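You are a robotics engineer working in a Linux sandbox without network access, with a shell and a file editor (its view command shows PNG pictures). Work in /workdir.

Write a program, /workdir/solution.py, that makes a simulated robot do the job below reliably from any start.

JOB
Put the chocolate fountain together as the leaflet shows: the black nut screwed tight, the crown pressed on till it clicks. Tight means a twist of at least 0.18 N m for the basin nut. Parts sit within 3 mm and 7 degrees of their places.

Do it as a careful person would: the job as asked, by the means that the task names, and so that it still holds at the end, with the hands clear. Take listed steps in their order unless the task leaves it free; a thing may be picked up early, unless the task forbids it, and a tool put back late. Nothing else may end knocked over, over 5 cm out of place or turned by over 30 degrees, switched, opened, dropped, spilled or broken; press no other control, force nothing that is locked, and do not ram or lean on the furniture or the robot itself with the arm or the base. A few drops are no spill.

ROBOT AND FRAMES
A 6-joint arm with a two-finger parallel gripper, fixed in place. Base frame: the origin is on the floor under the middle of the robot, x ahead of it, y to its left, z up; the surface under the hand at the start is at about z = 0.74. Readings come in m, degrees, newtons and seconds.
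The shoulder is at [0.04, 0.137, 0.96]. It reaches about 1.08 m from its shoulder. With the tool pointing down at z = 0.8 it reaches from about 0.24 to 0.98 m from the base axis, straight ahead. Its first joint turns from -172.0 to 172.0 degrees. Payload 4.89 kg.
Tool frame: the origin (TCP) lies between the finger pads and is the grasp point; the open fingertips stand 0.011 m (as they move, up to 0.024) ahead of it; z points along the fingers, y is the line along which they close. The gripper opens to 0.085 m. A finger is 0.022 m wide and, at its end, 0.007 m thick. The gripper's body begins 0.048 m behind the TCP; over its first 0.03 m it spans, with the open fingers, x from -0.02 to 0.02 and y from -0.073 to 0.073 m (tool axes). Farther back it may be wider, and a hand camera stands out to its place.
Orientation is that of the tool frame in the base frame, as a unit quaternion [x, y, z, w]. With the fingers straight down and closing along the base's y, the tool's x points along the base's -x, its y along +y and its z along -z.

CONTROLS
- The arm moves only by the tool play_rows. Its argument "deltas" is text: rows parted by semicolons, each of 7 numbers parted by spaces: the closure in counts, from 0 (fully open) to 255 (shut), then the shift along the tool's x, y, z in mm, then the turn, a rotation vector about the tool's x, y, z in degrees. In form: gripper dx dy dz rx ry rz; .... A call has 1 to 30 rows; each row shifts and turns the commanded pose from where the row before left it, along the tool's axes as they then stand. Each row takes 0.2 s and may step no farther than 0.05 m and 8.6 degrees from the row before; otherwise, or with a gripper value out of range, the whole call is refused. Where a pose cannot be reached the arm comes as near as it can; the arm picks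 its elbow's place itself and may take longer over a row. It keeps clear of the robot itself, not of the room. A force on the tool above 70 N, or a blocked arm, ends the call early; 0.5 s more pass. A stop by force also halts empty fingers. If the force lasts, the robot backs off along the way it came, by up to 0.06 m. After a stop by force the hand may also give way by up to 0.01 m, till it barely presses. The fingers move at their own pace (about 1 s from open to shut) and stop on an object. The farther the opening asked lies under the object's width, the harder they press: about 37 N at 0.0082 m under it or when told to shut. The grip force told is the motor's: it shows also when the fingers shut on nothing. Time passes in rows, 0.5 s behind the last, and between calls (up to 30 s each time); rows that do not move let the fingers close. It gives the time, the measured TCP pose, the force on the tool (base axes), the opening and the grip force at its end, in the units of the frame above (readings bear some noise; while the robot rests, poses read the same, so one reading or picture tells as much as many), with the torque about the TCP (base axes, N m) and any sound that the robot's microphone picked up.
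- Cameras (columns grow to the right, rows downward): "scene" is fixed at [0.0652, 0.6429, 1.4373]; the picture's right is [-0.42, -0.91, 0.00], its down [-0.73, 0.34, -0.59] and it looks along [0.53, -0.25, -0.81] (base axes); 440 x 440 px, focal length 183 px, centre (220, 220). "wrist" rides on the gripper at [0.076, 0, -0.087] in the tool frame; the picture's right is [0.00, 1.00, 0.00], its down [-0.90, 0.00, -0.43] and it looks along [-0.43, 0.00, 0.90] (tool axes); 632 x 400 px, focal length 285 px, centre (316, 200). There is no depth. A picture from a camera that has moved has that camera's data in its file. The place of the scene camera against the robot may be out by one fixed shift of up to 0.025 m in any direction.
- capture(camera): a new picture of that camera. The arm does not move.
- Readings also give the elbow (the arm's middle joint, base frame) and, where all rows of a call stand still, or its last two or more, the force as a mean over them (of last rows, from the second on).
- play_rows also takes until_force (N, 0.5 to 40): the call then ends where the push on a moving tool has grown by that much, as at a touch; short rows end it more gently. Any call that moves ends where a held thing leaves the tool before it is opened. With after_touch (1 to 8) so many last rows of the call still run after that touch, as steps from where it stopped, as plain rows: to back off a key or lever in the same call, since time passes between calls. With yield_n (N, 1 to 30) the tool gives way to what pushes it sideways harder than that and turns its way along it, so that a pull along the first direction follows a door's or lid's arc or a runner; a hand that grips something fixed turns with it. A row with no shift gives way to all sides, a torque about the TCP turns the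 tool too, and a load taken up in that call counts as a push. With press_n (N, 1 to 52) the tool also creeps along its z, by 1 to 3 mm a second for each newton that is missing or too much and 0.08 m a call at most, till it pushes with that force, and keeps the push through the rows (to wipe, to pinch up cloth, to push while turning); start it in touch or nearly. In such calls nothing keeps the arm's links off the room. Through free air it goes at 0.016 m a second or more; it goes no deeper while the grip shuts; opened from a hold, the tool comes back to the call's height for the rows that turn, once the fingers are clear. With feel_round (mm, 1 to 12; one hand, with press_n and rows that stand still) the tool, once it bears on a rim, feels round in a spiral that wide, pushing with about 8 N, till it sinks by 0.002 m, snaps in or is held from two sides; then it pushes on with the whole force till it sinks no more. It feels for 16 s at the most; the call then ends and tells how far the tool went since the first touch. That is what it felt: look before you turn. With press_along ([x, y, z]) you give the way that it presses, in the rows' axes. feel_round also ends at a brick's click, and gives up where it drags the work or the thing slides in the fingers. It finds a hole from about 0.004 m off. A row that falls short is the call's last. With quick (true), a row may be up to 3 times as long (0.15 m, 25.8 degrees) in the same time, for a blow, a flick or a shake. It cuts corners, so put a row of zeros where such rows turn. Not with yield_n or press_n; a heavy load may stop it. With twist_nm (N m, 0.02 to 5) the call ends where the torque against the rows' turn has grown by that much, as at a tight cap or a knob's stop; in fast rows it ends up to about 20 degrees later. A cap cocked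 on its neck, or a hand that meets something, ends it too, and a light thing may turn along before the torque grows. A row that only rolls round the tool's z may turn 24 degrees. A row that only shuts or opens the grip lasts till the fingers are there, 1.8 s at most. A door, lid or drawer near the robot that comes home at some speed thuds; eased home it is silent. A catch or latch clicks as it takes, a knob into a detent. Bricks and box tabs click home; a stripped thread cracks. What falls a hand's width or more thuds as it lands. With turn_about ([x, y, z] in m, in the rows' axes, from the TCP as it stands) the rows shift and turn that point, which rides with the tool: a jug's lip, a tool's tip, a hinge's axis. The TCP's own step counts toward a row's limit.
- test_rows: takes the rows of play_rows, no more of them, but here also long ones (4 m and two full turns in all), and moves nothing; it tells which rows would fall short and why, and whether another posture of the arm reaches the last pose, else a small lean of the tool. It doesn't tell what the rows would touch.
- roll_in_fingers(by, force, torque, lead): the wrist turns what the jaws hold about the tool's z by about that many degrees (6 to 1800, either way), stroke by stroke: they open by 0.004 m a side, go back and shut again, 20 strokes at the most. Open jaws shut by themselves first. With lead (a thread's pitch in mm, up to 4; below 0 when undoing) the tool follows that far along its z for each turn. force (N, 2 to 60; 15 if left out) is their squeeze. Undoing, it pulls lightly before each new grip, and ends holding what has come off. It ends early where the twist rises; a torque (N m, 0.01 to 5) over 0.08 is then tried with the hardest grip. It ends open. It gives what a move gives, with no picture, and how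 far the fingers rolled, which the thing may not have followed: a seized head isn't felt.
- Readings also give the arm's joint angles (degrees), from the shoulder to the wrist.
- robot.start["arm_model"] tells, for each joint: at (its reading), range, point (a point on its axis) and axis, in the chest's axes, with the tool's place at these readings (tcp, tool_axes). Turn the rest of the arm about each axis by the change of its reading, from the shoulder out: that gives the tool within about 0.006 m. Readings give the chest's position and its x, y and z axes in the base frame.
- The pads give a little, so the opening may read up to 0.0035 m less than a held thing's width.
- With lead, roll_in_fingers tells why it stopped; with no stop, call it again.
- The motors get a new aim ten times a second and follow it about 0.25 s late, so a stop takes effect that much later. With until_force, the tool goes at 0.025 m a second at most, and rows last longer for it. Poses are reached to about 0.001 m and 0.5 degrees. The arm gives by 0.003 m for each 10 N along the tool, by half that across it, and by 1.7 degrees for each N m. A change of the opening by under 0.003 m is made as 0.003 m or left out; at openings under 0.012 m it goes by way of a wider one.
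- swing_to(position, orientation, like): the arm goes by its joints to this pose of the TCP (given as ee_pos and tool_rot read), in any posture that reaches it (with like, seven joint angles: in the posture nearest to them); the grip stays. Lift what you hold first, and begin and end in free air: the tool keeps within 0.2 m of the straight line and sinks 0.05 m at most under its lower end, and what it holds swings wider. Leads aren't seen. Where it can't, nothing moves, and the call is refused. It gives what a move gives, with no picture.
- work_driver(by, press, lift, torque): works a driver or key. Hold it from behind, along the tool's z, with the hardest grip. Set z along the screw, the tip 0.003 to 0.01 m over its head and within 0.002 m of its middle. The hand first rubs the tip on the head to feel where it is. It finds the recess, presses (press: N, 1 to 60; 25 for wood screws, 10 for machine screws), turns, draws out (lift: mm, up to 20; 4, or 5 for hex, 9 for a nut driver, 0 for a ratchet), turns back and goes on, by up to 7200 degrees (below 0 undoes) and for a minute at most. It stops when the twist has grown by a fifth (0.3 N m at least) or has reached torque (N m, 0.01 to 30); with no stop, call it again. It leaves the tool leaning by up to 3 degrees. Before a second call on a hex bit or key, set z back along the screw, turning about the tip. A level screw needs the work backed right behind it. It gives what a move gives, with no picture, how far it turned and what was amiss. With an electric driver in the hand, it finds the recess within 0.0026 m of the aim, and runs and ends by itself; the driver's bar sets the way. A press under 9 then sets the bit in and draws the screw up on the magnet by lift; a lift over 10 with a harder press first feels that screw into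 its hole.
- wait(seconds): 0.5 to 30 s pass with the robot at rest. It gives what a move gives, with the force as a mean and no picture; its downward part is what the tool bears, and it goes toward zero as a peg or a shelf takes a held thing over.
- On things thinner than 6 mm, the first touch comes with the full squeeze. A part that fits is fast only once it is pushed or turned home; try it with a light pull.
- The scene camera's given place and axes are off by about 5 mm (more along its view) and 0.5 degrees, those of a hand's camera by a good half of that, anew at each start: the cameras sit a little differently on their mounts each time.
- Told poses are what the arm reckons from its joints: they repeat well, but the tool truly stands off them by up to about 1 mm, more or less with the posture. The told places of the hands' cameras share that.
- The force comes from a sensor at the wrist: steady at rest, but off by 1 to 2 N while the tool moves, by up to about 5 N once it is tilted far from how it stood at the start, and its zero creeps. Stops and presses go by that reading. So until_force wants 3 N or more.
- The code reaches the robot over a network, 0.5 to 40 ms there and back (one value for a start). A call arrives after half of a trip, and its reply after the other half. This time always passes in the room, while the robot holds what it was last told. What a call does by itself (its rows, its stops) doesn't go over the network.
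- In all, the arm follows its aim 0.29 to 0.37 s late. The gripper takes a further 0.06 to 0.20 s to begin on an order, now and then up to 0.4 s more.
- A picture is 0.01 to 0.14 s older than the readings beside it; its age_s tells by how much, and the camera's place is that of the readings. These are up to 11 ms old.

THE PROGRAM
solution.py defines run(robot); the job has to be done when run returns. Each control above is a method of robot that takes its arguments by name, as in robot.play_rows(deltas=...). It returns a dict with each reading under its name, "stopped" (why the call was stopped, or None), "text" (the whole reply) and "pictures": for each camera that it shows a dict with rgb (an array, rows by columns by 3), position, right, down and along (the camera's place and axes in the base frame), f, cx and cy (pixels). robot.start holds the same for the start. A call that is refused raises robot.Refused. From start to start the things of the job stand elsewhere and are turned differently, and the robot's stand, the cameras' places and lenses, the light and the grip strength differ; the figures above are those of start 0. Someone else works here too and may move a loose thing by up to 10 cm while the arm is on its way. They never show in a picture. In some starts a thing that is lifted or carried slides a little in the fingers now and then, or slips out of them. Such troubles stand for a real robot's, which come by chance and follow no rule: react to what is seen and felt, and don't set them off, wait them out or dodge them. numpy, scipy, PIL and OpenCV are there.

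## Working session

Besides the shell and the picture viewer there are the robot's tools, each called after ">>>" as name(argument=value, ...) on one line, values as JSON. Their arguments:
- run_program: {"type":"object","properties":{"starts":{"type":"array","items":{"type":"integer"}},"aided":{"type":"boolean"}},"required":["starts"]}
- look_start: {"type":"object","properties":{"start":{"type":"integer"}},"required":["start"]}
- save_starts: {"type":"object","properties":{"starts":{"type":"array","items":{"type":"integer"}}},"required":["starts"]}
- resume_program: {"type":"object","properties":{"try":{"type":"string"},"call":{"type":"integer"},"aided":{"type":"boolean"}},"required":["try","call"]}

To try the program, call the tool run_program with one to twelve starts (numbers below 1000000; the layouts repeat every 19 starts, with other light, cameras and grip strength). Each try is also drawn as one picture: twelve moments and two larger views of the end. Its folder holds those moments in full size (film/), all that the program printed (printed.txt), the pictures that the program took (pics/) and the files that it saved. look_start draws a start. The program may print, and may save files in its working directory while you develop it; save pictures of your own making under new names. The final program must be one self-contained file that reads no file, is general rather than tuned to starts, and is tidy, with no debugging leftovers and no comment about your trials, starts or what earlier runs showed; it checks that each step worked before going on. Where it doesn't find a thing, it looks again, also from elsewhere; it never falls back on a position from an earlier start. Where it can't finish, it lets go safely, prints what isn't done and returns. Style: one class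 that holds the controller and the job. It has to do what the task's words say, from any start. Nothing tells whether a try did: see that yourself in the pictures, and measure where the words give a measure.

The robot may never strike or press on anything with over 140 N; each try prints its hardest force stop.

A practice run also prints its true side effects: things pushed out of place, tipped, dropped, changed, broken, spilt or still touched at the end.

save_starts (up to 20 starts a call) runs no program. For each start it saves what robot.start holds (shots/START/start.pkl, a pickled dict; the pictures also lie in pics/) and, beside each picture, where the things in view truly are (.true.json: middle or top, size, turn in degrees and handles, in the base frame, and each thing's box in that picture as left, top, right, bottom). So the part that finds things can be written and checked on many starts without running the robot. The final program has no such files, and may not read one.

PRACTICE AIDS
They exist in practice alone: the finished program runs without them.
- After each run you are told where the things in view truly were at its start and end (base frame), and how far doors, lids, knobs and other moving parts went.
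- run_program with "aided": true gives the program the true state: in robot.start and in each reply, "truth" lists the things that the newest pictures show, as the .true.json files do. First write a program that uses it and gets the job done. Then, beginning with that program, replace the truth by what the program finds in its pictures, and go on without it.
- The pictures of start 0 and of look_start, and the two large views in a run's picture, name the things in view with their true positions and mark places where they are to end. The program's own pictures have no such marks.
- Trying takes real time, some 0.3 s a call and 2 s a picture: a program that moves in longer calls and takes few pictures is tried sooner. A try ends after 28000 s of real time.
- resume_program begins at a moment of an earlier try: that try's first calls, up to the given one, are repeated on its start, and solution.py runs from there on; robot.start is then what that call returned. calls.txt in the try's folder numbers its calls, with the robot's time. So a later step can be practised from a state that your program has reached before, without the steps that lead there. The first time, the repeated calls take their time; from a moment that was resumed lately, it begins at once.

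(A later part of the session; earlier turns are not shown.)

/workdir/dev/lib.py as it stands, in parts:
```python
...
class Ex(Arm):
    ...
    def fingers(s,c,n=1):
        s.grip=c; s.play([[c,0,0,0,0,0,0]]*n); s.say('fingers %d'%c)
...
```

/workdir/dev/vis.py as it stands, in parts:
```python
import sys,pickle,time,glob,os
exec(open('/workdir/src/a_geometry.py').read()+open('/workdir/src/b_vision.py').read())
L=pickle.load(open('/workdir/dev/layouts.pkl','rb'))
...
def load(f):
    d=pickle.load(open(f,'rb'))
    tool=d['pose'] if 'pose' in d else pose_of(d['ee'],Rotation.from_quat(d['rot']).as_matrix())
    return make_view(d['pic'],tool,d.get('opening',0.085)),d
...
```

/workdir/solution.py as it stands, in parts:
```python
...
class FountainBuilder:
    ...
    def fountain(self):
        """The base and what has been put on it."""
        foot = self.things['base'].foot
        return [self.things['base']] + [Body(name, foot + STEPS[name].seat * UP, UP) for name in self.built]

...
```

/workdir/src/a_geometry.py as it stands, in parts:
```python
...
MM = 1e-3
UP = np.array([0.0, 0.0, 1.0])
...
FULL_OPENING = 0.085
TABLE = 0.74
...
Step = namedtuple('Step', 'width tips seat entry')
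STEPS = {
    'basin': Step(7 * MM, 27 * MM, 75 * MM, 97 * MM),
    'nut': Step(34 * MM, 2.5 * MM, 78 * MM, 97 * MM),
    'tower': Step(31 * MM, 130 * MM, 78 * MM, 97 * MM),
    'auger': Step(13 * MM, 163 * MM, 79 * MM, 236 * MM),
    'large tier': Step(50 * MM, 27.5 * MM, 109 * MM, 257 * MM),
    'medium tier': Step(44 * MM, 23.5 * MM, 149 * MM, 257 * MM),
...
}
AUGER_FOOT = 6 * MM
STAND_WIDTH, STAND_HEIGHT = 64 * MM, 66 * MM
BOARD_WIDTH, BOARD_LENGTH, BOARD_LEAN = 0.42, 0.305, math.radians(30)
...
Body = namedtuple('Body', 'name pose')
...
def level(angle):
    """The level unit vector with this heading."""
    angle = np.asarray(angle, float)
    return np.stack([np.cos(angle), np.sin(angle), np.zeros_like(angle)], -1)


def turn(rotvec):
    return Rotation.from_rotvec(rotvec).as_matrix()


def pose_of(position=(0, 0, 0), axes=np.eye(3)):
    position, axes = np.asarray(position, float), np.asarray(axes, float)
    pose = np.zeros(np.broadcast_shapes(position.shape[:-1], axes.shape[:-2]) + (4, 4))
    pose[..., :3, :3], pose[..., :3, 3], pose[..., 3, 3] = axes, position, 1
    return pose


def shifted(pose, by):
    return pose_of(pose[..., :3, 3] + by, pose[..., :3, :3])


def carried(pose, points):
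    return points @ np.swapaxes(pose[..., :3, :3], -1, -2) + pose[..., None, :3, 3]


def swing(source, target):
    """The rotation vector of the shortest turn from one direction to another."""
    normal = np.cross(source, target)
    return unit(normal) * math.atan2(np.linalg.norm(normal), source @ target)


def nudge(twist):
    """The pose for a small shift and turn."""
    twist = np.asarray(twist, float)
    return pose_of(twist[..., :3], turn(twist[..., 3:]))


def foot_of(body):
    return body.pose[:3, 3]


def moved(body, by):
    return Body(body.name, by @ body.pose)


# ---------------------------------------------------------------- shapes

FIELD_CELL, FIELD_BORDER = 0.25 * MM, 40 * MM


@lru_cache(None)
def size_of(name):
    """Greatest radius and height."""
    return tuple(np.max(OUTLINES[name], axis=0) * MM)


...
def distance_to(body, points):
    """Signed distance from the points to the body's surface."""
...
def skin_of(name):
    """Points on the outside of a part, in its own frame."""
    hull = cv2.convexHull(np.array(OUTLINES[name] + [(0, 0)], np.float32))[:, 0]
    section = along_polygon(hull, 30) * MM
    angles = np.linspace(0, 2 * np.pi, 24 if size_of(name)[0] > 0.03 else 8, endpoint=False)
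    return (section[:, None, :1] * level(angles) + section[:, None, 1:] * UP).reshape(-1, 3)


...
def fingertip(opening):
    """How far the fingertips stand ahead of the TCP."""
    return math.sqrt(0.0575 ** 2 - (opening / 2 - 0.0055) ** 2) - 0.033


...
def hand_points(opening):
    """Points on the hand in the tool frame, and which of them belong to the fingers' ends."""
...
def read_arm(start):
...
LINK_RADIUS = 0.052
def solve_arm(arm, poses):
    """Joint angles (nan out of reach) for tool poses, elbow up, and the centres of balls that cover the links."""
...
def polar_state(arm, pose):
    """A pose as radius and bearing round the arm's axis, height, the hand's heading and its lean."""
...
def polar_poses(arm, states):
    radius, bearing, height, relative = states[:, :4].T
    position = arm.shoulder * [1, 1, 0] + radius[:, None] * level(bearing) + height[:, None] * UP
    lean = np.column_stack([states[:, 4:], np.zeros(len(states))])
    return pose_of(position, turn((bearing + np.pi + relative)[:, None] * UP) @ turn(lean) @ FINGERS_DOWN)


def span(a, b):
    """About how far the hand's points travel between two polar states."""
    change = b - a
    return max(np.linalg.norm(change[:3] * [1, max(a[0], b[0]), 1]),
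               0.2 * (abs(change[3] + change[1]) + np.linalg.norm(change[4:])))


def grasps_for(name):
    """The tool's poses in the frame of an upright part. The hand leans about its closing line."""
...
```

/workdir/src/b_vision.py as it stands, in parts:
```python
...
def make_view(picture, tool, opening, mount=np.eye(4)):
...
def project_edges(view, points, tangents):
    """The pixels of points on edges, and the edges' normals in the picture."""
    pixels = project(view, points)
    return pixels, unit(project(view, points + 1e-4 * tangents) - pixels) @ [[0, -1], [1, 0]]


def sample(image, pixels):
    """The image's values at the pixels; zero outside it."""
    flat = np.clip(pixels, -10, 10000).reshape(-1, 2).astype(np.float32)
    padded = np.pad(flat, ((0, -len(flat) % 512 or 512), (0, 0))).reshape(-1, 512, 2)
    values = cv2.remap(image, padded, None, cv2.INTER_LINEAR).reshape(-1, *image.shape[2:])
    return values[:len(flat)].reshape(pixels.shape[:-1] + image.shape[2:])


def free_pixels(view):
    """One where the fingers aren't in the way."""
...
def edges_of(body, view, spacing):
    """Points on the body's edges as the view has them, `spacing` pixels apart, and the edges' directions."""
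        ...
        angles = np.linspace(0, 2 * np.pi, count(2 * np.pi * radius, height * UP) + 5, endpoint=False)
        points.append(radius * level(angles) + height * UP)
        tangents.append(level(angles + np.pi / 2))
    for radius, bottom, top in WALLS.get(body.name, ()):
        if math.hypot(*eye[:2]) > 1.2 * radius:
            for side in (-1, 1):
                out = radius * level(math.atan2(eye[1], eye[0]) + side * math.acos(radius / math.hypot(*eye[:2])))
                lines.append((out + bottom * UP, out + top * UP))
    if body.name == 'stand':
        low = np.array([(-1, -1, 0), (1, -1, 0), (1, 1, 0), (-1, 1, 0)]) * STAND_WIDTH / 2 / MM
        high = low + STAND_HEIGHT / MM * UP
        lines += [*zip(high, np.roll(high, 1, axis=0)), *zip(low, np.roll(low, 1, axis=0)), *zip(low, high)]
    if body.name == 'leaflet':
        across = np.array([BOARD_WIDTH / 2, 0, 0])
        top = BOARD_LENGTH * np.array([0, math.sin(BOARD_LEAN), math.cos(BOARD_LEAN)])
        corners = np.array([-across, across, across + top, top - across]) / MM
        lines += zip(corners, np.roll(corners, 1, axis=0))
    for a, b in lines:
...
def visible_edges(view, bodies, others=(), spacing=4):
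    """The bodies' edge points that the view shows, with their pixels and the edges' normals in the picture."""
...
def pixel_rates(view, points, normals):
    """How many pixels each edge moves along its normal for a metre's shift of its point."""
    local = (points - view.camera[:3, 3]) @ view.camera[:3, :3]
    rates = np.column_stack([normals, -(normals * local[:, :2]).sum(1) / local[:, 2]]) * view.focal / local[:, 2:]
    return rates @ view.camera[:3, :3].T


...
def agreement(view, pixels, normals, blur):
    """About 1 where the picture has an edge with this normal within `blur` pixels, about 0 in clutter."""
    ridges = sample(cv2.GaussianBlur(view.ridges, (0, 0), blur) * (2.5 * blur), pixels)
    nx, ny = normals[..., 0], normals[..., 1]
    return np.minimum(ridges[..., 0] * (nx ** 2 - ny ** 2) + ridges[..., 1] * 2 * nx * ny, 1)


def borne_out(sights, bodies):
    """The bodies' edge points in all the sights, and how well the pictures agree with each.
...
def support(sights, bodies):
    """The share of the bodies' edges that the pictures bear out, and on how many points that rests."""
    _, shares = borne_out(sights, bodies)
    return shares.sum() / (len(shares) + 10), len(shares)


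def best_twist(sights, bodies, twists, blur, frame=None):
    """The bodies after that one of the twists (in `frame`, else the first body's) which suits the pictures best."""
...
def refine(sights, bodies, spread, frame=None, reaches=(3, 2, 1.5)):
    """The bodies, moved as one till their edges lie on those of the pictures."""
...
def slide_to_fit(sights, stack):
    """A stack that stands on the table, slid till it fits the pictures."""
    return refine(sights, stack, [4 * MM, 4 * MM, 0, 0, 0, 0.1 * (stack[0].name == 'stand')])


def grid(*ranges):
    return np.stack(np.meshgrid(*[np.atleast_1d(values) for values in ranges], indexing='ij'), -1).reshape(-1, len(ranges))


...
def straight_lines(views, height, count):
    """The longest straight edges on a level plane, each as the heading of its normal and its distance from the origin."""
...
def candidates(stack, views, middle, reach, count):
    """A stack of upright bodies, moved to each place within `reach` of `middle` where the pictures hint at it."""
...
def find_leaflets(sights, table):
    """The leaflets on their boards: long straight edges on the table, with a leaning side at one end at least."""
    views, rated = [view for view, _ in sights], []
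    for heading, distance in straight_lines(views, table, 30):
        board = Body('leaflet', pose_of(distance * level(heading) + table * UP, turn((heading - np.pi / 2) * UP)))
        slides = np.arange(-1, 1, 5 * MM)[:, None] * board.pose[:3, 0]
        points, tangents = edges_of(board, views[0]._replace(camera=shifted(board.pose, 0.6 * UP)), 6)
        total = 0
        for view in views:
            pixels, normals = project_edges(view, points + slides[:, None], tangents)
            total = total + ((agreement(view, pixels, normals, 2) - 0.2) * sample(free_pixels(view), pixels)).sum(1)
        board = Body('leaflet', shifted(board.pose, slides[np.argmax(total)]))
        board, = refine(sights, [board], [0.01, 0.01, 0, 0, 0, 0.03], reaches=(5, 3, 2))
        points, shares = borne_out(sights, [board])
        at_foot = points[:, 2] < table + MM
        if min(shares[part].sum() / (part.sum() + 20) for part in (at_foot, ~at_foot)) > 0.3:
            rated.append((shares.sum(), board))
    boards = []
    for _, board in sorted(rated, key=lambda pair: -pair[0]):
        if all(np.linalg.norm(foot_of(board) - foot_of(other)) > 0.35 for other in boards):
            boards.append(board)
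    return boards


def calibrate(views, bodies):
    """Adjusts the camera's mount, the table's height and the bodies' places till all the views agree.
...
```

View /workdir/dev/m31.png

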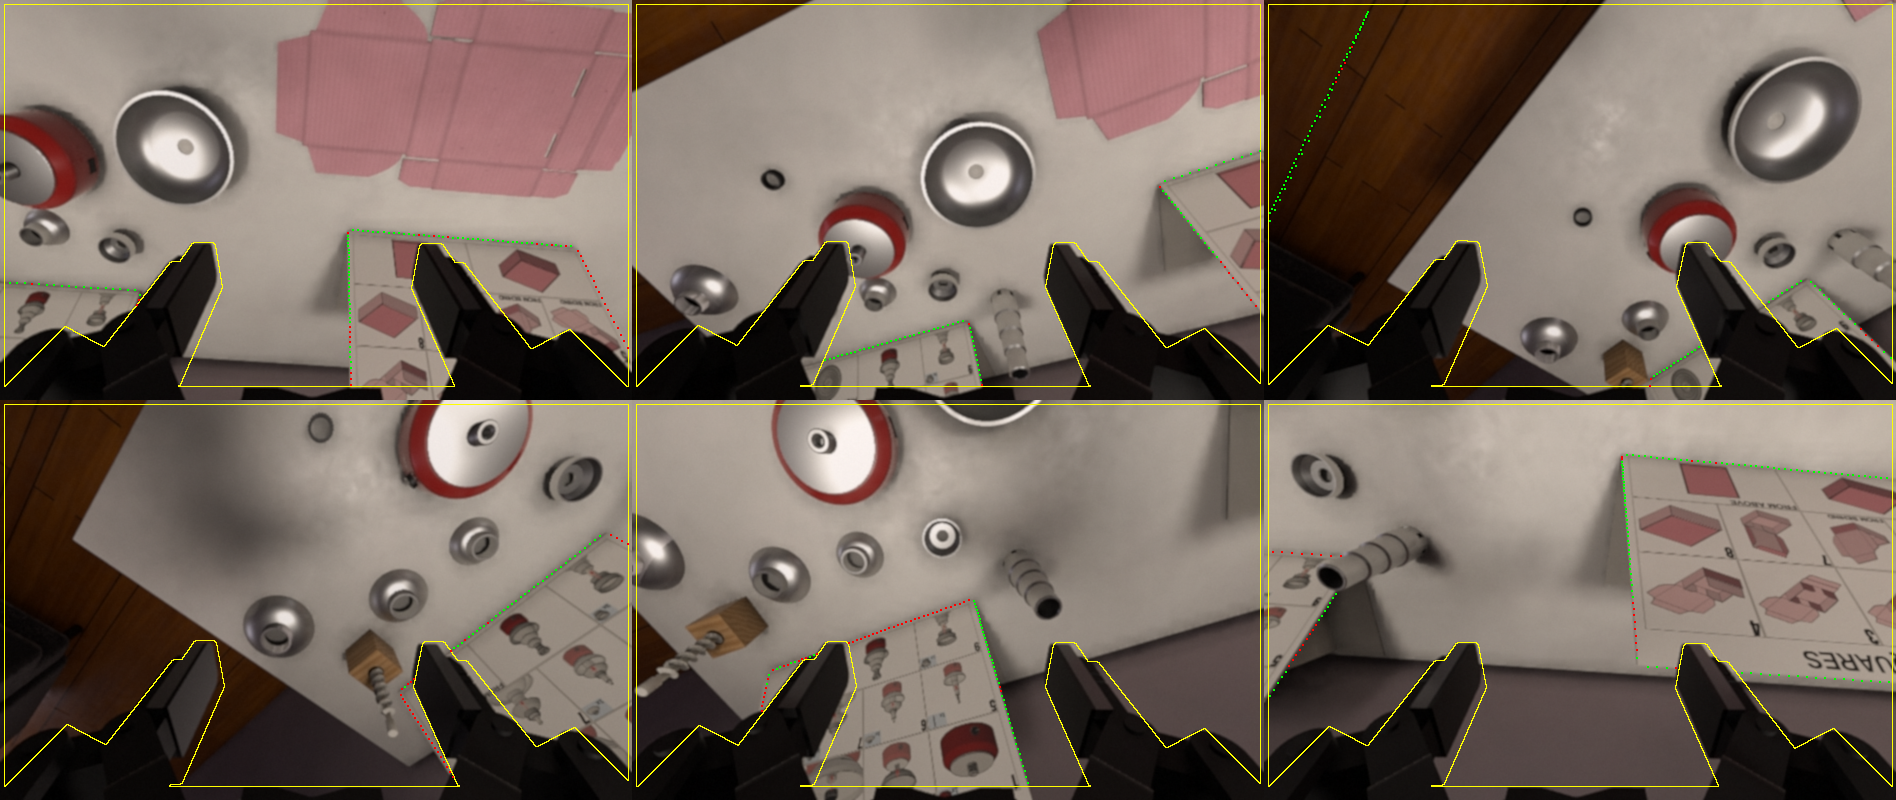

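```bash
cd /workdir; python3 - <<'E'
p='src/b_vision.py'; s=open(p).read()
old=s[s.index("    views, rated = [view for view, _ in sights], []"):s.index("        at_foot = points")]
new='''    rated = []
    for heading, distance in straight_lines([view for view, _ in sights], table, 30):
        board = Body('leaflet', pose_of(distance * level(heading) + table * UP, turn((heading - np.pi / 2) * UP)))
        face = board.pose[:3, :3] @ [0, -math.cos(BOARD_LEAN), math.sin(BOARD_LEAN)]
        facing = [sight for sight in sights if (sight[0].camera[:3, 3] - foot_of(board)) @ face > 0.15]
        if not facing:
            continue
        slides = np.arange(-1, 1, 5 * MM)[:, None] * board.pose[:3, 0]
        points, tangents = edges_of(board, facing[0][0]._replace(camera=shifted(board.pose, 0.6 * UP)), 6)
        total = 0
        for view, _ in facing:
            pixels, normals = project_edges(view, points + slides[:, None], tangents)
            total = total + ((agreement(view, pixels, normals, 2) - 0.2) * sample(free_pixels(view), pixels)).sum(1)
        board = Body('leaflet', shifted(board.pose, slides[np.argmax(total)]))
        board, = refine(facing, [board], [0.01, 0.01, 0, 0, 0, 0.03], reaches=(5, 3, 2))
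        points, shares = borne_out(facing, [board])
'''
s=s.replace(old,new)
open(p,'w').write(s)
p='src/a_geometry.py'; s=open(p).read()
s=s.replace('''    if body.name == 'stand':
        gaps''','''    if body.name == 'wall':
        return -offset @ body.pose[:3, 1]
    if body.name == 'stand':
        gaps''')
s=s.replace('''def moved(body, by):
    return Body(body.name, by @ body.pose)
''','''def moved(body, by):
    return Body(body.name, by @ body.pose)


def apart(a, b):
    """The level distance between two bodies' feet."""
    return math.hypot(*(foot_of(a) - foot_of(b))[:2])


def tilt_of(body):
    return math.degrees(np.linalg.norm(swing(body.pose[:3, 2], UP)))
''')
s=s.replace("'nut': Step(34 * MM, 2.5 * MM, 78 * MM, 97 * MM)","'nut': Step(34 * MM, 2.5 * MM, 84 * MM, 97 * MM)").replace("'large tier': Step(50 * MM, 27.5 * MM, 109 * MM","'large tier': Step(50 * MM, 27.5 * MM, 108 * MM")
s=s.replace("AUGER_FOOT = 6 * MM\n","NUT_HOME, NUT_PITCH, NUT_TWIST = 78 * MM, 2, 0.24\nAUGER_FOOT = 6 * MM\n")
open(p,'w').write(s)
E
cat > src/c_head.py <<'E'


# ---------------------------------------------------------------- the job

SPARE_OPENING, RELEASE_OPENING = 0.02, 0.014
HOVER = 0.015
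TRAVEL_ROOM = 0.03
SURVEY_HEIGHT = 0.35
SURE = 0.42
TOUCH = 5


class FountainBuilder:
    """Drives the robot and keeps what it knows of the table: a body for each thing that it has seen."""

    def __init__(self, robot):
        self.robot = robot
        self.arm = read_arm(robot.start)
        self.mount = np.eye(4)
        self.table = TABLE
        self.things = {}
        self.fixtures = []
        self.held = None
        self.done = []
        self.sounds = []
        self.closure = 0
        self.note(robot.start)

    # ------------------------------------------------------------ moving

    def note(self, reply):
        self.reading = reply
        self.pose = pose_of(reply['ee_pos'], Rotation.from_quat(reply['tool_rot']).as_matrix())
        self.opening = min(reply['finger_gap'], FULL_OPENING)
        self.sounds.append(str(reply.get('heard')))
        if self.held and (self.opening < 2 * MM or 'left the tool' in str(reply.get('stopped'))):
            raise RuntimeError(f'the {self.held.name} slipped out of the fingers')
        return reply

    def play(self, poses, **options):
        """Runs through the poses, a row for each, and tells why it was stopped, if it was."""
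        rows = []
        for before, after in zip([self.pose, *poses], poses):
            step = np.linalg.inv(before) @ after
            numbers = [*step[:3, 3] / MM, *Rotation.from_matrix(step[:3, :3]).as_rotvec(degrees=True)]
            rows.append(f'{self.closure} ' + ' '.join(f'{number:.3f}' for number in numbers))
        for first in range(0, len(rows), 30):
            if self.note(self.robot.play_rows(deltas='; '.join(rows[first:first + 30]), **options))['stopped']:
                break
        return self.reading['stopped']

    def line(self, goal, pace=0.02, **options):
        shift = goal[:3, 3] - self.pose[:3, 3]
        spin = Rotation.from_matrix(goal[:3, :3] @ self.pose[:3, :3].T).as_rotvec()
        count = int(max(np.linalg.norm(shift) / pace, np.linalg.norm(spin) / 0.1)) + 1
        part = np.r_[np.arange(1, count + 1) / count, 1][:, None]
        return self.play(pose_of(self.pose[:3, 3] + part * shift, turn(part * spin) @ self.pose[:3, :3]), **options)

    def rise(self, by, pace=0.02):
        self.line(shifted(self.pose, by * UP), pace)

    def set_fingers(self, opening):
        self.closure = int(round(255 * (1 - np.clip(opening / FULL_OPENING, 0, 1))))
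        self.play([self.pose] * 2)

    def travel(self, goal):
        stopped = self.play([*self.route(goal), goal])
        if stopped:
            raise RuntimeError(f'stopped on the way: {stopped}')

    def route(self, goal):
        """Poses that lead to the goal with room to spare: straight if it can be, else over or round things."""
        start, end = polar_state(self.arm, self.pose), polar_state(self.arm, goal)
        chance = np.random.default_rng(0)
        ways = [[start, end]]
        for height in self.table + np.arange(0.07, 0.56, 0.04):
            for radius in (1.1, 0.9, 0.8, 0.7, 0.55):
                lifted = [np.r_[min(s[0], radius), s[1], max(s[2], height), s[3:]] for s in (start, end)]
                ways.append([start, *lifted, end])
        for _ in range(300):
            vias = [start + (end - start) * chance.uniform(low, low + 0.4, 6) for low in (-0.1, 0.7)]
            for via, near in zip(vias, (start, end)):
                via[:4] += chance.normal([-0.03, 0, 0.08, 0], [0.08, 0.12, 0.08, 0.3])
                via[4:] = near[4:]
            ways.append([start, *vias, end])
        ways.sort(key=lambda way: sum(map(span, way, way[1:])))
        at_ends = self.room(np.array([self.pose, goal]), self.opening, self.held)
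        for wanted in (TRAVEL_ROOM, TRAVEL_ROOM / 3):
            for way in ways:
                states = np.concatenate([np.linspace(a, b, 2 * int(span(a, b) / 0.028 + 1) + 1)[1:]
                                         for a, b in zip(way, way[1:]) if span(a, b) > 1e-6] or [[end, end]])
                poses = polar_poses(self.arm, states)
                away = [np.linalg.norm(poses[:, :3, 3] - pose[:3, 3], axis=1) for pose in (self.pose, goal)]
                needed = np.minimum.reduce([np.full(len(poses), wanted)]
                                           + [max(room, -0.01) - 3 * MM + 0.15 * d for room, d in zip(at_ends, away)])
                if all((self.room(poses[first::4], self.opening, self.held) > needed[first::4]).all()
                       for first in (0, 2, 1, 3) if first < len(poses)):
                    return poses[1::2]
        raise RuntimeError('no free way for the arm')
E
cat > src/c_plan.py <<'E'

    # ------------------------------------------------------------ planning

    def stack(self, name):
        """The thing with all that stands on the same axis, the lowest first."""
        stack = [body for body in self.things.values() if apart(body, self.things[name]) < 0.02]
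        return sorted(stack, key=lambda body: foot_of(body)[2])

    def room(self, poses, opening, held=None, fingered=(), without=()):
        """How far hand, arm and held part stay from everything at each pose; -1 where the arm can't go.

        The fingers' ends and the held part may be at the `fingered` things, and close to the table if some are named.
        """
        joints, balls = solve_arm(self.arm, poses)
        possible = np.all((joints > self.arm.limits[:, 0]) & (joints < self.arm.limits[:, 1]), axis=-1)
        result = np.full(possible.shape, -1.0)
        if not possible.any():
            return result
        local, ends = hand_points(round(opening, 3))
        hand = carried(poses[possible], local)
        groups = {'ends': (hand[:, ends], 0), 'hand': (hand[:, ~ends], 0), 'arm': (balls[possible], LINK_RADIUS)}
        if held:
            groups['held'] = (carried(poses[possible] @ held.pose, skin_of(held.name)), 0)
        bodies = [body for body in self.things.values() if body.name not in without]
        bodies += [Body('knob', body.pose) for body in bodies if body.name == 'base']
        least = np.full(len(hand), 0.05)
        for kind, (points, radius) in groups.items():
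            at_work = fingered and kind in ('ends', 'held')
            gaps = [distance_to(fixture, points) for fixture in self.fixtures]
            gaps.append(np.where(points[..., 2] > self.table - MM, 1, -1) if at_work else points[..., 2] - self.table)
            if kind != 'arm':
                gaps.append(np.linalg.norm((points - self.arm.shoulder)[..., :2], axis=-1) - 0.22)
            for gap in gaps:
                least = np.minimum(least, gap.min(-1) - radius)
            middle = points.mean(1)
            extent = np.linalg.norm(points - middle[:, None], axis=-1).max() + radius + 0.05
            for body in bodies:
                near = distance_to(body, middle) < extent
                if near.any() and not (at_work and body.name in fingered):
                    least[near] = np.minimum(least[near], distance_to(body, points[near]).min(-1) - radius)
        result[possible] = least
        return result

    def best_heading(self, part, grasp, height, opening, least):
        """The hand's best pose round the axis of a part that goes up or down by `height`: (merit, pose) or None."""
        poses = part.pose @ pose_of(axes=turn(np.radians(np.arange(0, 360, 7.5))[:, None] * UP)) @ grasp
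        fingered = [part.name] + [body.name for body in self.things.values() if apart(body, part) < 0.02]
        rises = np.linspace(0, height, int(height / 0.03) + 2)[:, None] * UP
        room = self.room(shifted(poses[:, None], rises), opening, fingered=fingered, without=[part.name]).min(1)
        joints = np.nan_to_num(solve_arm(self.arm, poses)[0])
        strain = 0.25 * np.abs(joints[:, 5]) + 0.3 * np.abs(joints[:, 4] - np.pi / 2) + np.maximum(joints[:, 2] - 2.3, 0)
        merit = np.where(room > least, np.minimum(room / 0.004, 2 + np.minimum(room, 0.025) / 0.012) - strain, -np.inf)
        return (merit.max(), poses[merit.argmax()]) if room.max() > least else None

    def lift_for(self, part):
        """How far a part has to go up to be free of what it stands in or on."""
        tops = [foot_of(body)[2] + size_of(body.name)[1] for body in self.things.values()
                if body.name != part.name and apart(body, part) < 0.02]
        return max([0.04] + [top + HOVER - foot_of(part)[2] for top in tops])

    def seated(self, name):
        """The part as it is to sit on the fountain."""
        return Body(name, pose_of(foot_of(self.things['base']) + STEPS[name].seat * UP))

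    def plan_pick(self, part, grasp):
        return self.best_heading(part, grasp, self.lift_for(part), STEPS[part.name].width + SPARE_OPENING, 1.5 * MM)

    def plan_fit(self, name, grasp, least=4 * MM):
        step = STEPS[name]
        return self.best_heading(self.seated(name), grasp, step.entry + HOVER - step.seat,
                                 step.width + RELEASE_OPENING, least)

    def choose_grasp(self, name):
        """The hand's pose at the part, for a grasp that also serves at the fountain."""
        options = []
        for grasp in grasps_for(name):
            pick = self.plan_pick(self.things[name], grasp.pose)
            fit = pick and self.plan_fit(name, grasp.pose)
            if fit:
                options.append((min(pick[0], fit[0]) + 0.3 * max(pick[0], fit[0]) - grasp.cost, pick[1]))
        if not options:
            raise RuntimeError(f'no room to take the {name}')
        return max(options, key=lambda option: option[0])[1]

    def viewpoint(self, pose, bodies):
        """A free pose near this one, turned alike, from which the camera tells well where the bodies stand."""
        steps = np.linspace(-0.12, 0.12, 7)
        shifts = grid(steps, steps, [0, 0.04, 0.09])
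        poses = shifted(pose, shifts)
        wanted = min(self.room(pose[None], self.opening, self.held)[0], TRAVEL_ROOM / 2)
        free = self.room(poses, self.opening, self.held) >= max(wanted, 0)
        best = 0, pose
        for candidate, distance in zip(poses[free], np.linalg.norm(shifts[free], axis=1)):
            view = self.view._replace(camera=candidate @ np.linalg.inv(self.view.tool) @ self.view.camera,
                                      tool=candidate, opening=self.opening)
            points, _, normals = visible_edges(view, bodies, [moved(self.held, candidate)] if self.held else [], 12)
            rates = pixel_rates(view, points, normals)[:, :2]
            merit = np.linalg.eigvalsh(rates.T @ rates)[0] * math.exp(-distance / 0.08)
            if merit > best[0]:
                best = merit, candidate
        return best[1]
E
cat > src/d_look.py <<'E'

    # ------------------------------------------------------------ looking

    def look(self):
        picture = self.note(self.robot.capture(camera='wrist'))['pictures']['wrist']
        self.view = make_view(picture, self.pose, self.opening, self.mount)
        return self.view

    def look_down(self, radius, bearing, height=SURVEY_HEIGHT, heading=0):
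        self.travel(polar_poses(self.arm, np.array([[radius, bearing, self.table + height, heading, 0, 0]]))[0])
        return self.look()

    def polar_place(self, body):
        offset = foot_of(body) - self.arm.shoulder
        return math.hypot(*offset[:2]), math.atan2(offset[1], offset[0])

    def sights(self, views, bodies):
        """The views, each with all that could hide these bodies in it."""
        names = [body.name for body in bodies]
        others = [body for body in self.things.values() if body.name not in names]
        held = [self.held] if self.held and self.held.name not in names else []
        return [(view, others + [moved(body, view.tool) for body in held]) for view in views]

    def locate(self, stack, views, middle, reach, count=8):
        """Looks for a stack of things in the views, and takes note of it if it is there."""
        sights, best = self.sights(views, stack), (SURE, [])
        for found in candidates(stack, views, middle, reach, count):
            if all(apart(found[0], other) > 0.7 * (size_of(found[0].name)[0] + size_of(other.name)[0])
                   for other in sights[0][1] if other.name in self.things):
                found = slide_to_fit(sights, found)
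                best = max(best, (support(sights, found)[0], found), key=lambda pair: pair[0])
        self.things.update((body.name, body) for body in best[1])
        return bool(best[1])

    def calibrated(self, views):
        """Corrects the camera's mount by the things that the views show, and gives the views as they then are."""
        change, bodies = calibrate(views, list(self.things.values()))
        self.things = {body.name: body for body in bodies}
        self.mount, self.table = self.mount @ change, foot_of(self.things['base'])[2]
        return [view._replace(camera=view.camera @ change) for view in views]

    def survey(self):
        """Finds the base, tunes the camera on it, and then finds the parts and what stands behind them."""
        ahead = polar_state(self.arm, self.pose)[1]
        for swept in np.radians([0, 30, -30, 60, -60, 90, -90, 15, -15, 45, -45]):
            view = self.look_down(0.5, ahead + swept)
            if self.locate([Body('base', pose_of(self.table * UP))], [view], self.pose[:3, 3], 0.5):
                break
        else:
            raise RuntimeError('the base is nowhere to be seen')
        radius, bearing = self.polar_place(self.things['base'])
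        fan = [(0.48, 38), (0.48, 12), (0.48, -15), (0.76, -15), (0.76, 12), (0.76, 38)]
        views = [self.look_down(out, bearing + math.radians(aside)) for out, aside in fan]
        self.locate([self.things['base']], views, foot_of(self.things['base']), 0.15)
        radius, bearing = self.polar_place(self.things['base'])
        views += [self.look_down(radius, bearing, 0.22, heading) for heading in np.radians([-100, 0, 100])]
        views = self.calibrated(views)
        further = [(0.86, 0), (0.86, -22), (0.86, 25), (0.62, -35), (0.38, -10), (0.38, 25), (0.62, 55), (0.62, 25)]
        while not self.find_parts(views):
            if not further:
                raise RuntimeError('not all the parts are to be seen')
            out, aside = further.pop(0)
            views.append(self.look_down(out, bearing + math.radians(aside), SURVEY_HEIGHT - 0.03))
        views = self.calibrated(views)
        self.things['auger'] = Body('auger', pose_of(foot_of(self.things['stand']) + AUGER_FOOT * UP))
        self.fixtures = find_leaflets(self.sights(views, []), self.table)
        if self.fixtures:
            wall = Body('wall', self.fixtures[0].pose @ pose_of([0, 0.19, 0]))
            if all(distance_to(wall, foot_of(body)) > 0.05 for body in self.things.values()):
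                self.fixtures.append(wall)

    def find_parts(self, views):
        names = ('basin', 'large tier', 'tower', 'medium tier', 'stand', 'crown', 'small tier', 'nut')
        for name in names:
            for chosen in (views, views[-1:]):
                if name not in self.things:
                    self.locate([Body(name, pose_of(self.table * UP))], chosen, foot_of(self.things['base']), 0.6, 20)
        return all(name in self.things for name in names)

    def follow(self, name, views):
        """Brings a thing's place up to date by the views, and tells whether they show it."""
        stack = self.stack(name)
        sights = self.sights(views, stack)
        steps = np.linspace(-4, 4, 9) * MM
        found = slide_to_fit(sights, best_twist(sights, stack, grid(steps, steps, 0, 0, 0, 0), 1.5))
        if support(sights, found)[0] < SURE:
            return self.locate(stack, views[-1:], foot_of(stack[0]), 0.14)
        self.things.update((body.name, body) for body in found)
        return True

    def watch_others(self, name):
        """Follows up any other thing that the newest view should show and doesn't."""
        for other in {self.stack(other)[0].name for other in self.things} - {self.stack(name)[0].name}:
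            stack = self.stack(other)
            share, count = support(self.sights([self.view], stack), stack)
            if count > 30 and share < 0.15:
                self.follow(other, [self.view])

    def search(self, name):
        """Looks for a thing from above: first round its last place, then over the whole table."""
        radius, bearing = self.polar_place(self.things[name])
        ahead = self.polar_place(self.things['base'])[1]
        places = [(radius - 0.05, bearing), (radius - 0.15, bearing + 0.15), (radius, bearing - 0.15)]
        places += [(out, ahead + aside) for out in (0.76, 0.48) for aside in (-0.3, 0.15, 0.6)]
        for out, aside in places:
            view = self.look_down(np.clip(out, 0.35, 0.86), aside, SURVEY_HEIGHT - 0.03)
            self.watch_others(name)
            if self.locate(self.stack(name), [view], self.pose[:3, 3], 0.4):
                return
        raise RuntimeError(f'the {name} is nowhere to be seen')

    def stands_still(self, name, earlier=()):
        """Looks at a thing anew, and tells whether it is still about where it was."""
        before = self.things[name]
        view = self.look()
        if self.held:
            self.measure_grip()
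        seen = self.follow(name, [*earlier, view])
        self.watch_others(name)
        return seen, seen and apart(before, self.things[name]) < 5 * MM

    def measure_grip(self):
        """Finds in the newest view how the part sits in the fingers."""
        part = moved(self.held, self.pose)
        sights = self.sights([self.view], [part])
        pinch = self.pose @ pose_of([0, 0, fingertip(self.opening) - 8 * MM])
        slides, turns = np.linspace(-12, 12, 13) * MM, np.radians(np.linspace(-15, 15, 11))
        if part.name == 'basin':
            spread, twists = [3 * MM, 2 * MM, 3 * MM, 0.1, 0.1, 0.1], grid(slides[::2] / 2, 0, slides[::2] / 2, turns, turns, 0)
        else:
            spread, twists = [3 * MM, 0.5 * MM, 3 * MM, 0.01, 0.05, 0.01], grid(slides, 0, slides, 0, turns, 0)
        fits = [refine(sights, start, spread, pinch) for start in ([part], best_twist(sights, [part], twists, 2, pinch))]
        shares = [support(sights, fit)[0] for fit in fits]
        self.held = moved(fits[int(shares[1] > shares[0] + 0.03)][0], np.linalg.inv(self.pose))
        return max(shares)
E
cd dev; cat > t8.py <<'E'
# in-job pictures: follow + measure_grip offline
import sys,pickle,glob,time
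exec(''.join(open(f'/workdir/src/{n}.py').read() for n in ('a_geometry','b_vision','c_head','c_plan','d_look')))
from vis import draw,sheet,true_bodies
M=pickle.load(open('mounts.pkl','rb'))
class R: pass
run=sys.argv[1]; r=R(); r.start=pickle.load(open('../shots/%s/start.pkl'%run.split('start')[1],'rb'))
b=FountainBuilder(r); m=M[run]; b.mount=nudge(m) if np.ndim(m)==1 else m
def tb(k,t):
    x,y,_=t['centre']; a=math.radians(t['yaw'])
    return Body(k,pose_of(np.array([x,y,.74+(AUGER_FOOT if k=='auger' else 0)])+(0.003*level(a+np.pi/2) if k=='base' else 0),turn(a*UP)))
ims=[]; prev=None
for f in sorted(glob.glob(f'../runs/{run}/[0-9][0-9]_*.pkl')):
    d=pickle.load(open(f,'rb')); tag=f.split('/')[-1][:-4]; name=d['name']
    b.pose,b.opening=d['pose'],d['opening']; b.view=make_view(d['pic'],b.pose,b.opening,b.mount)
    b.things={k:tb(k,t) for k,t in d['T'].items() if 'leaf' not in k}
    for k in d['built']:
        b.things[k]=b.seated(k)
        if k=='nut' and 'done' not in tag and 'over' not in tag or k=='nut' and name!='nut': b.things[k]=Body(k,shifted(b.things[k].pose,-.006*UP))
    out=tag+' '; t=time.time()
    if d['held']:
        b.things.pop(name); n,foot,axis=d['held']; nominal=Body(n,pose_of(foot,turn(swing(UP,axis))))
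        if 'shut' in tag: b.held=nominal
        s=b.measure_grip(); w=moved(b.held,b.pose); T=d['T'][name]; h=size_of(name)[1]/2
        c=foot_of(w)+w.pose[:3,2]*h
        out+='grip %.2f d %s tilt %.1f/%s err %s '%(s,((foot_of(b.held)-foot)*1e3).round(1),tilt_of(w),T['tilt'],((c-T['centre'])*1e3).round(1) if 'hover' in tag or 'touch' in tag or 'shut' in tag else '')
    else: b.held=None
    target=name if 'above' in tag else 'base'
    if 'shut' not in tag:
        t0=b.things[target]; ok=b.follow(target,[b.view]); st=b.stack(target)
        out+='| %s %s %s %s'%(target,ok,((foot_of(b.things[target])-foot_of(t0))*1e3).round(1)[:2],np.round(support(b.sights([b.view],st),st),2))
    print(out,'%.1fs'%(time.time()-t))
E
export OMP_NUM_THREADS=1 OPENBLAS_NUM_THREADS=1; sed -i '1a import numpy as np; np.set_printoptions(suppress=True)' t8.py; python3 t8.py 013_start1 > /tmp/o1 2>&1 & python3 t8.py 013_start5 > /tmp/o2 2>&1; wait; cat /tmp/o1 /tmp/o2
```

```text
01_basin_above | basin True [1.  0.2] [  0.73 406.  ] 0.1s
02_basin_shut grip 0.70 d [  1.1  11.4 -13.3] tilt 12.0/12 err [ 0.4  0.3 -1.1]  0.2s
03_basin_aside grip 0.84 d [  1.2  12.  -14.6] tilt 12.9/13 err  | base True [0. 0.] [  0.69 162.  ] 0.2s
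04_basin_hover grip 0.84 d [  0.9  11.9 -14.4] tilt 12.9/13 err [ 0.7  0.4 -0.8] | base True [0.2 0.1] [  0.71 115.  ] 0.2s
05_basin_touch grip 0.84 d [  1.2  13.1 -15.7] tilt 14.5/15 err [ 0.3  0.3 -0.8] | base True [0.  0.1] [  0.57 117.  ] 0.2s
06_basin_done | base True [-0.2 -0.4] [  0.76 498.  ] 0.1s
07_nut_above | nut True [-0.2 -0.6] [  0.71 143.  ] 0.0s
08_nut_shut grip 0.72 d [0.6 0.4 0.6] tilt 0.2/0 err [-0.3  0.6 -1.4]  0.0s
09_nut_aside grip 0.74 d [0.7 1.1 0.2] tilt 0.3/0 err  | base True [-0.2  0.6] [  0.62 373.  ] 0.1s
10_nut_hover grip 0.75 d [0.7 1.4 0.4] tilt 0.5/0 err [ 0.3  0.8 -0.7] | base True [-0.3  0.3] [  0.49 681.  ] 0.1s
11_nut_touch grip 0.74 d [0.9 1.1 0.5] tilt 0.2/0 err [ 0.5  0.7 -0. ] | base False [0. 0.] [  0.34 669.  ] 0.4s
12_nut_done | base True [-0.2  0.6] [  0.58 792.  ] 0.1s
13_nut_over | base True [0.2 0.4] [  0.64 689.  ] 0.1s
14_nut_tight | base True [0.8 0.5] [  0.62 677.  ] 0.1s
15_tower_above | tower True [0.6 0.6] [  0.67 337.  ] 0.0s
16_tower_shut grip 0.37 d [-16.6  -0.4 -11.8] tilt 169.8/0 err [  31.4    3.8 -144.8]  0.1s
17_tower_aside grip 0.21 d [-12.2   0.  -24.3] tilt 166.6/1 err  | base True [0.4 0.4] [  0.64 322.  ] 0.2s
18_tower_hover grip 0.36 d [-48.1   0.6 -41.5] tilt 154.1/1 err [  80.3  -21.6 -108.4] | base True [0.4 0.5] [  0.53 388.  ] 0.1s
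19_tower_touch grip 0.26 d [-84.6   1.1 -64.8] tilt 138.9/1 err [133.1 -34.2 -73. ] | base True [0.8 0.5] [  0.52 455.  ] 0.1s
20_tower_done | base True [ 0.5 -0. ] [  0.65 629.  ] 0.1s
21_auger_above | auger True [-2.1  1.1] [ 0.52 56.  ] 0.0s
22_auger_shut grip 0.39 d [-0.6  1.4  1. ] tilt 0.2/0 err [ 0.6 -0.5 -1.1]  0.0s
23_auger_aside grip 0.30 d [ 0.3  2.4 -0. ] tilt 0.8/1 err  | base False [0. 0.] [0. 0.] 0.3s
24_auger_hover grip 0.44 d [ 2.1  1.9 -0.7] tilt 0.3/0 err [-0.9  0.4 -1.4] | base False [0. 0.] [0. 0.] 0.3s
25_auger_touch grip 0.48 d [ 2.   2.1 -0.9] tilt 0.3/0 err [-0.5  1.2 -1.5] | base True [0.7 1.4] [  0.6 515. ] 0.1s
26_auger_done | base False [0. 0.] [0. 0.] 0.2s
27_large_above | large tier True [-0.6 -0.5] [  0.48 310.  ] 0.0s
28_large_shut grip 0.53 d [-0.2  1.   1.8] tilt 0.6/0 err [ 1.2  0.8 -0.8]  0.1s
29_large_aside grip 0.65 d [-0.2  1.7  1.3] tilt 1.0/1 err  | base True [0.8 1.9] [  0.55 217.  ] 0.1s
30_large_hover grip 0.65 d [-0.4  1.6  1.1] tilt 0.6/0 err [ 0.9 -0.1 -0.5] | base True [1.1 1.1] [  0.58 179.  ] 0.1s
31_large_touch grip 0.60 d [-0.2  1.6  1.1] tilt 0.9/1 err [ 0.7  0.3 -0.6] | base False [0. 0.] [  0.3 625. ] 0.8s
32_large_done | base True [1.1 1.1] [  0.61 285.  ] 0.1s
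33_medium_above | medium tier True [0.5 1.1] [  0.63 302.  ] 0.0s
34_medium_shut grip 0.72 d [ 0.8  1.1 -0.4] tilt 0.0/0 err [ 0.5  0.6 -0.9]  0.1s
35_medium_aside grip 0.63 d [-0.   1.   0.7] tilt 0.3/0 err  | base True [0.9 1.8] [  0.53 232.  ] 0.1s
36_medium_hover grip 0.64 d [0.  0.9 0.9] tilt 0.3/0 err [ 0.6  0.6 -0.4] | base True [1.1 1. ] [  0.69 258.  ] 0.1s
37_medium_touch grip 0.60 d [0.  1.1 1.3] tilt 0.2/0 err [ 0.8  0.1 -0.5] | base False [0. 0.] [  0.24 473.  ] 1.0s
38_medium_done | base True [1.5 1.2] [  0.61 335.  ] 0.1s
39_small_above | small tier True [0.4 0.9] [  0.74 285.  ] 0.0s
40_small_above | small tier True [0.2 0.4] [  0.75 276.  ] 0.0s
41_small_above | small tier True [0.3 0.4] [  0.75 260.  ] 0.0s
42_small_shut grip 0.73 d [-0.   0.8  1.9] tilt 0.2/0 err [ 0.5  0.4 -1.2]  0.1s
43_small_aside grip 0.79 d [0.2 1.  1.6] tilt 0.3/0 err  | base True [0.7 0.4] [  0.7 264. ] 0.1s
44_small_hover grip 0.73 d [0.1 1.4 1.6] tilt 0.6/0 err [ 1.   0.9 -0.5] | base True [1.1 1. ] [  0.64 504.  ] 0.2s
45_small_touch grip 0.69 d [0.6 1.1 1.6] tilt 0.6/0 err [ 0.5  0.3 -0.9] | base True [0.7 0.9] [  0.65 581.  ] 0.2s
46_small_done | base True [1.3 1. ] [  0.67 581.  ] 0.2s
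47_crown_above | crown True [0.8 1.3] [  0.64 328.  ] 0.0s
48_crown_shut grip 0.63 d [0.8 1.4 1.2] tilt 0.3/0 err [ 0.4 -0.4 -0.6]  0.1s
49_crown_aside grip 0.77 d [-0.2  1.3  1.1] tilt 0.3/0 err  | base True [0.9 0.7] [  0.67 331.  ] 0.2s
50_crown_hover grip 0.74 d [-0.5  1.5  1.3] tilt 0.6/1 err [ 0.5  0.5 -0.6] | base True [1.2 1. ] [  0.69 565.  ] 0.3s
51_crown_touch grip 0.76 d [-0.4  1.4  0.9] tilt 0.2/0 err [ 1.   0.3 -0.4] | base True [1.4 1.1] [  0.64 561.  ] 0.3s
52_crown_pressed grip 0.33 d [ -9.1   1.3 -11.1] tilt 1.8/0 err  | base True [1.2 1.3] [  0.54 696.  ] 0.3s
53_crown_done | base True [1.6 1.2] [  0.7 880. ] 0.2s
01_basin_above | basin True [1.4 0.4] [  0.78 397.  ] 0.1s
02_basin_shut grip 0.70 d [ -7.2   8.7 -11.2] tilt 10.3/10 err [ 0.4  1.3 -1.2]  0.2s
03_basin_aside grip 0.77 d [ -7.7   7.8 -12.4] tilt 10.3/10 err  | base True [1.4 0.1] [  0.72 170.  ] 0.2s
04_basin_hover grip 0.79 d [ -7.7   7.9 -12.6] tilt 10.0/10 err [1.3 0.2 0.3] | base True [1.1 0.2] [  0.66 126.  ] 0.2s
05_basin_touch grip 0.83 d [ -8.4  10.7 -17.5] tilt 15.0/15 err [ 1.1  0.3 -0.6] | base True [ 1.2 -0.3] [  0.55 110.  ] 0.2s
06_basin_done | base True [1.  0.7] [  0.73 476.  ] 0.1s
07_nut_above | nut True [0.9 0.6] [  0.57 128.  ] 0.0s
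08_nut_shut grip 0.56 d [-0.5 -0.6  0.1] tilt 0.3/0 err [ 0.2  0.  -0.4]  0.0s
09_nut_aside grip 0.62 d [-0.7 -0.6 -0.1] tilt 0.6/0 err  | base True [1. 1.] [  0.76 428.  ] 0.1s
10_nut_hover grip 0.59 d [-0.5 -0.5  0.3] tilt 0.4/0 err [ 1.1  0.2 -0.1] | base True [0.9 0.6] [  0.7 508. ] 0.2s
11_nut_touch grip 0.52 d [-0.  -0.4  0.2] tilt 0.4/0 err [ 0.2 -0.5  0.7] | base True [0.7 0.5] [  0.6 466. ] 0.2s
12_nut_done | base True [1.2 0.5] [  0.66 678.  ] 0.1s
13_nut_over | base True [0.9 0.8] [  0.69 667.  ] 0.1s
14_nut_tight | base True [0.9 0.7] [  0.69 653.  ] 0.1s
15_tower_above | tower True [1.4 0.7] [  0.65 331.  ] 0.1s
16_tower_shut grip 0.24 d [-17.   -0.    1.2] tilt 168.5/0 err [   2.    32.6 -157. ]  0.1s
17_tower_aside grip 0.20 d [-3.4 -0.8  7.7] tilt 171.5/1 err  | base True [1.  0.6] [  0.59 341.  ] 0.2s
18_tower_hover grip 0.26 d [-3.1 -1.3  7.4] tilt 171.5/1 err [  11.3    8.9 -163.9] | base True [1.  0.8] [  0.47 395.  ] 0.2s
19_tower_touch grip 0.03 d [-3.1 -1.3  7.4] tilt 171.5/0 err [  11.5   10.1 -163.9] | base True [0.9 0.5] [  0.53 445.  ] 0.2s
20_tower_done | base True [0.9 0.3] [  0.64 611.  ] 0.1s
21_auger_above | auger True [ 1.3 -0.5] [  0.54 151.  ] 0.1s
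22_auger_shut grip 0.00 d [-0.  0.  0.] tilt 179.7/0 err [   1.1   -0.8 -177.9]  0.0s
23_auger_aside grip -0.09 d [ -9.7   0.  -12. ] tilt 179.7/0 err  | base True [1.1 0.7] [  0.73 375.  ] 0.2s
24_auger_hover grip 0.00 d [-14.3   0.   -1.9] tilt 174.1/0 err [  17.    15.7 -175.4] | base True [1.1 0.9] [  0.59 375.  ] 0.2s
25_auger_touch grip 0.00 d [-14.3   0.   -1.9] tilt 174.2/1 err [  16.5   17.3 -175.4] | base True [0.9 0.9] [  0.65 549.  ] 0.2s
26_auger_done | base True [1.2 0.9] [  0.62 413.  ] 0.2s
27_large_above | large tier True [ 1.5 -0.5] [  0.6 303. ] 0.0s
28_large_shut grip 0.57 d [-0.5 -0.   1.1] tilt 0.4/0 err [0.9 0.3 0.1]  0.1s
29_large_aside grip 0.73 d [-1.4 -0.1  1.6] tilt 0.8/1 err  | base True [1.5 0.9] [  0.59 232.  ] 0.2s
30_large_hover grip 0.67 d [-0.7  0.   1.6] tilt 1.4/1 err [ 0.5 -0.  -0.2] | base True [1.  0.8] [  0.55 202.  ] 0.2s
31_large_touch grip 0.55 d [-1.1  0.2  1.1] tilt 0.9/1 err [ 0.8 -0.2  0.3] | base True [0.9 0.3] [  0.59 611.  ] 0.2s
32_large_done | base True [1.9 1.1] [  0.55 285.  ] 0.1s
33_medium_above | medium tier True [0.7 1.1] [  0.68 321.  ] 0.0s
34_medium_shut grip 0.65 d [-1.1  0.  -0.1] tilt 0.2/0 err [ 1.   0.3 -0.2]  0.1s
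35_medium_aside grip 0.71 d [-0.9 -0.6 -0.1] tilt 0.3/1 err  | base True [1.4 0.8] [  0.73 569.  ] 0.3s
36_medium_hover grip 0.72 d [-0.9 -0.4 -0. ] tilt 0.3/0 err [0.8 0.2 0.4] | base True [1. 1.] [  0.69 264.  ] 0.3s
37_medium_touch grip 0.75 d [-0.9 -0.4 -0. ] tilt 0.3/0 err [1.  0.8 0.7] | base True [1.3 1. ] [  0.68 623.  ] 0.3s
38_medium_felt grip 0.69 d [ 0.1 -0.3 -0. ] tilt 0.4/0 err  | base True [0.7 1.2] [  0.54 619.  ] 0.3s
39_medium_done | base True [0.8 0.7] [  0.73 673.  ] 0.3s
40_small_above | small tier True [1.  0.8] [  0.69 263.  ] 0.0s
41_small_shut grip 0.72 d [-0.8 -1.3 -0.4] tilt 0.2/0 err [ 1.4  0.6 -0.8]  0.1s
42_small_aside grip 0.71 d [-1.1 -0.3 -1.1] tilt 0.2/0 err  | base True [0.8 0.8] [  0.73 610.  ] 0.3s
43_small_hover grip 0.75 d [-0.9 -0.5 -1.3] tilt 0.3/0 err [1.3 0.7 0.1] | base True [1.  0.9] [  0.72 371.  ] 0.3s
44_small_touch grip 0.69 d [-0.9 -0.6 -0.9] tilt 0.4/0 err [ 0.8  0.6 -0.3] | base True [0.7 0.7] [  0.72 602.  ] 0.3s
45_small_done | base True [0.9 0.9] [  0.72 708.  ] 0.2s
46_crown_above | crown True [0.8 0.2] [  0.74 304.  ] 0.0s
47_crown_shut grip 0.24 d [ -2.8  -0.5 -12.2] tilt 164.1/0 err [  2.    7.6 -18.4]  0.0s
48_crown_aside grip 0.27 d [  2.   -0.3 -22.3] tilt 159.5/0 err  | base True [0.8 0.8] [  0.69 579.  ] 0.3s
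49_crown_hover grip 0.26 d [  2.1  -0.4 -23.4] tilt 160.2/0 err [ 3.8  2.6 -7.1] | base True [1.2 1.1] [  0.74 542.  ] 0.3s
50_crown_touch grip 0.32 d [  1.7  -0.5 -22.1] tilt 159.0/0 err [ 4.2  3.3 -7.6] | base True [0.5 1. ] [  0.7 557. ] 0.3s
51_crown_pressed grip 0.22 d [  3.   -0.7 -22.1] tilt 159.2/0 err  | base True [1.  0.9] [  0.51 791.  ] 0.3s
52_crown_done | base True [1.8 1. ] [  0.71 875.  ] 0.2s
```

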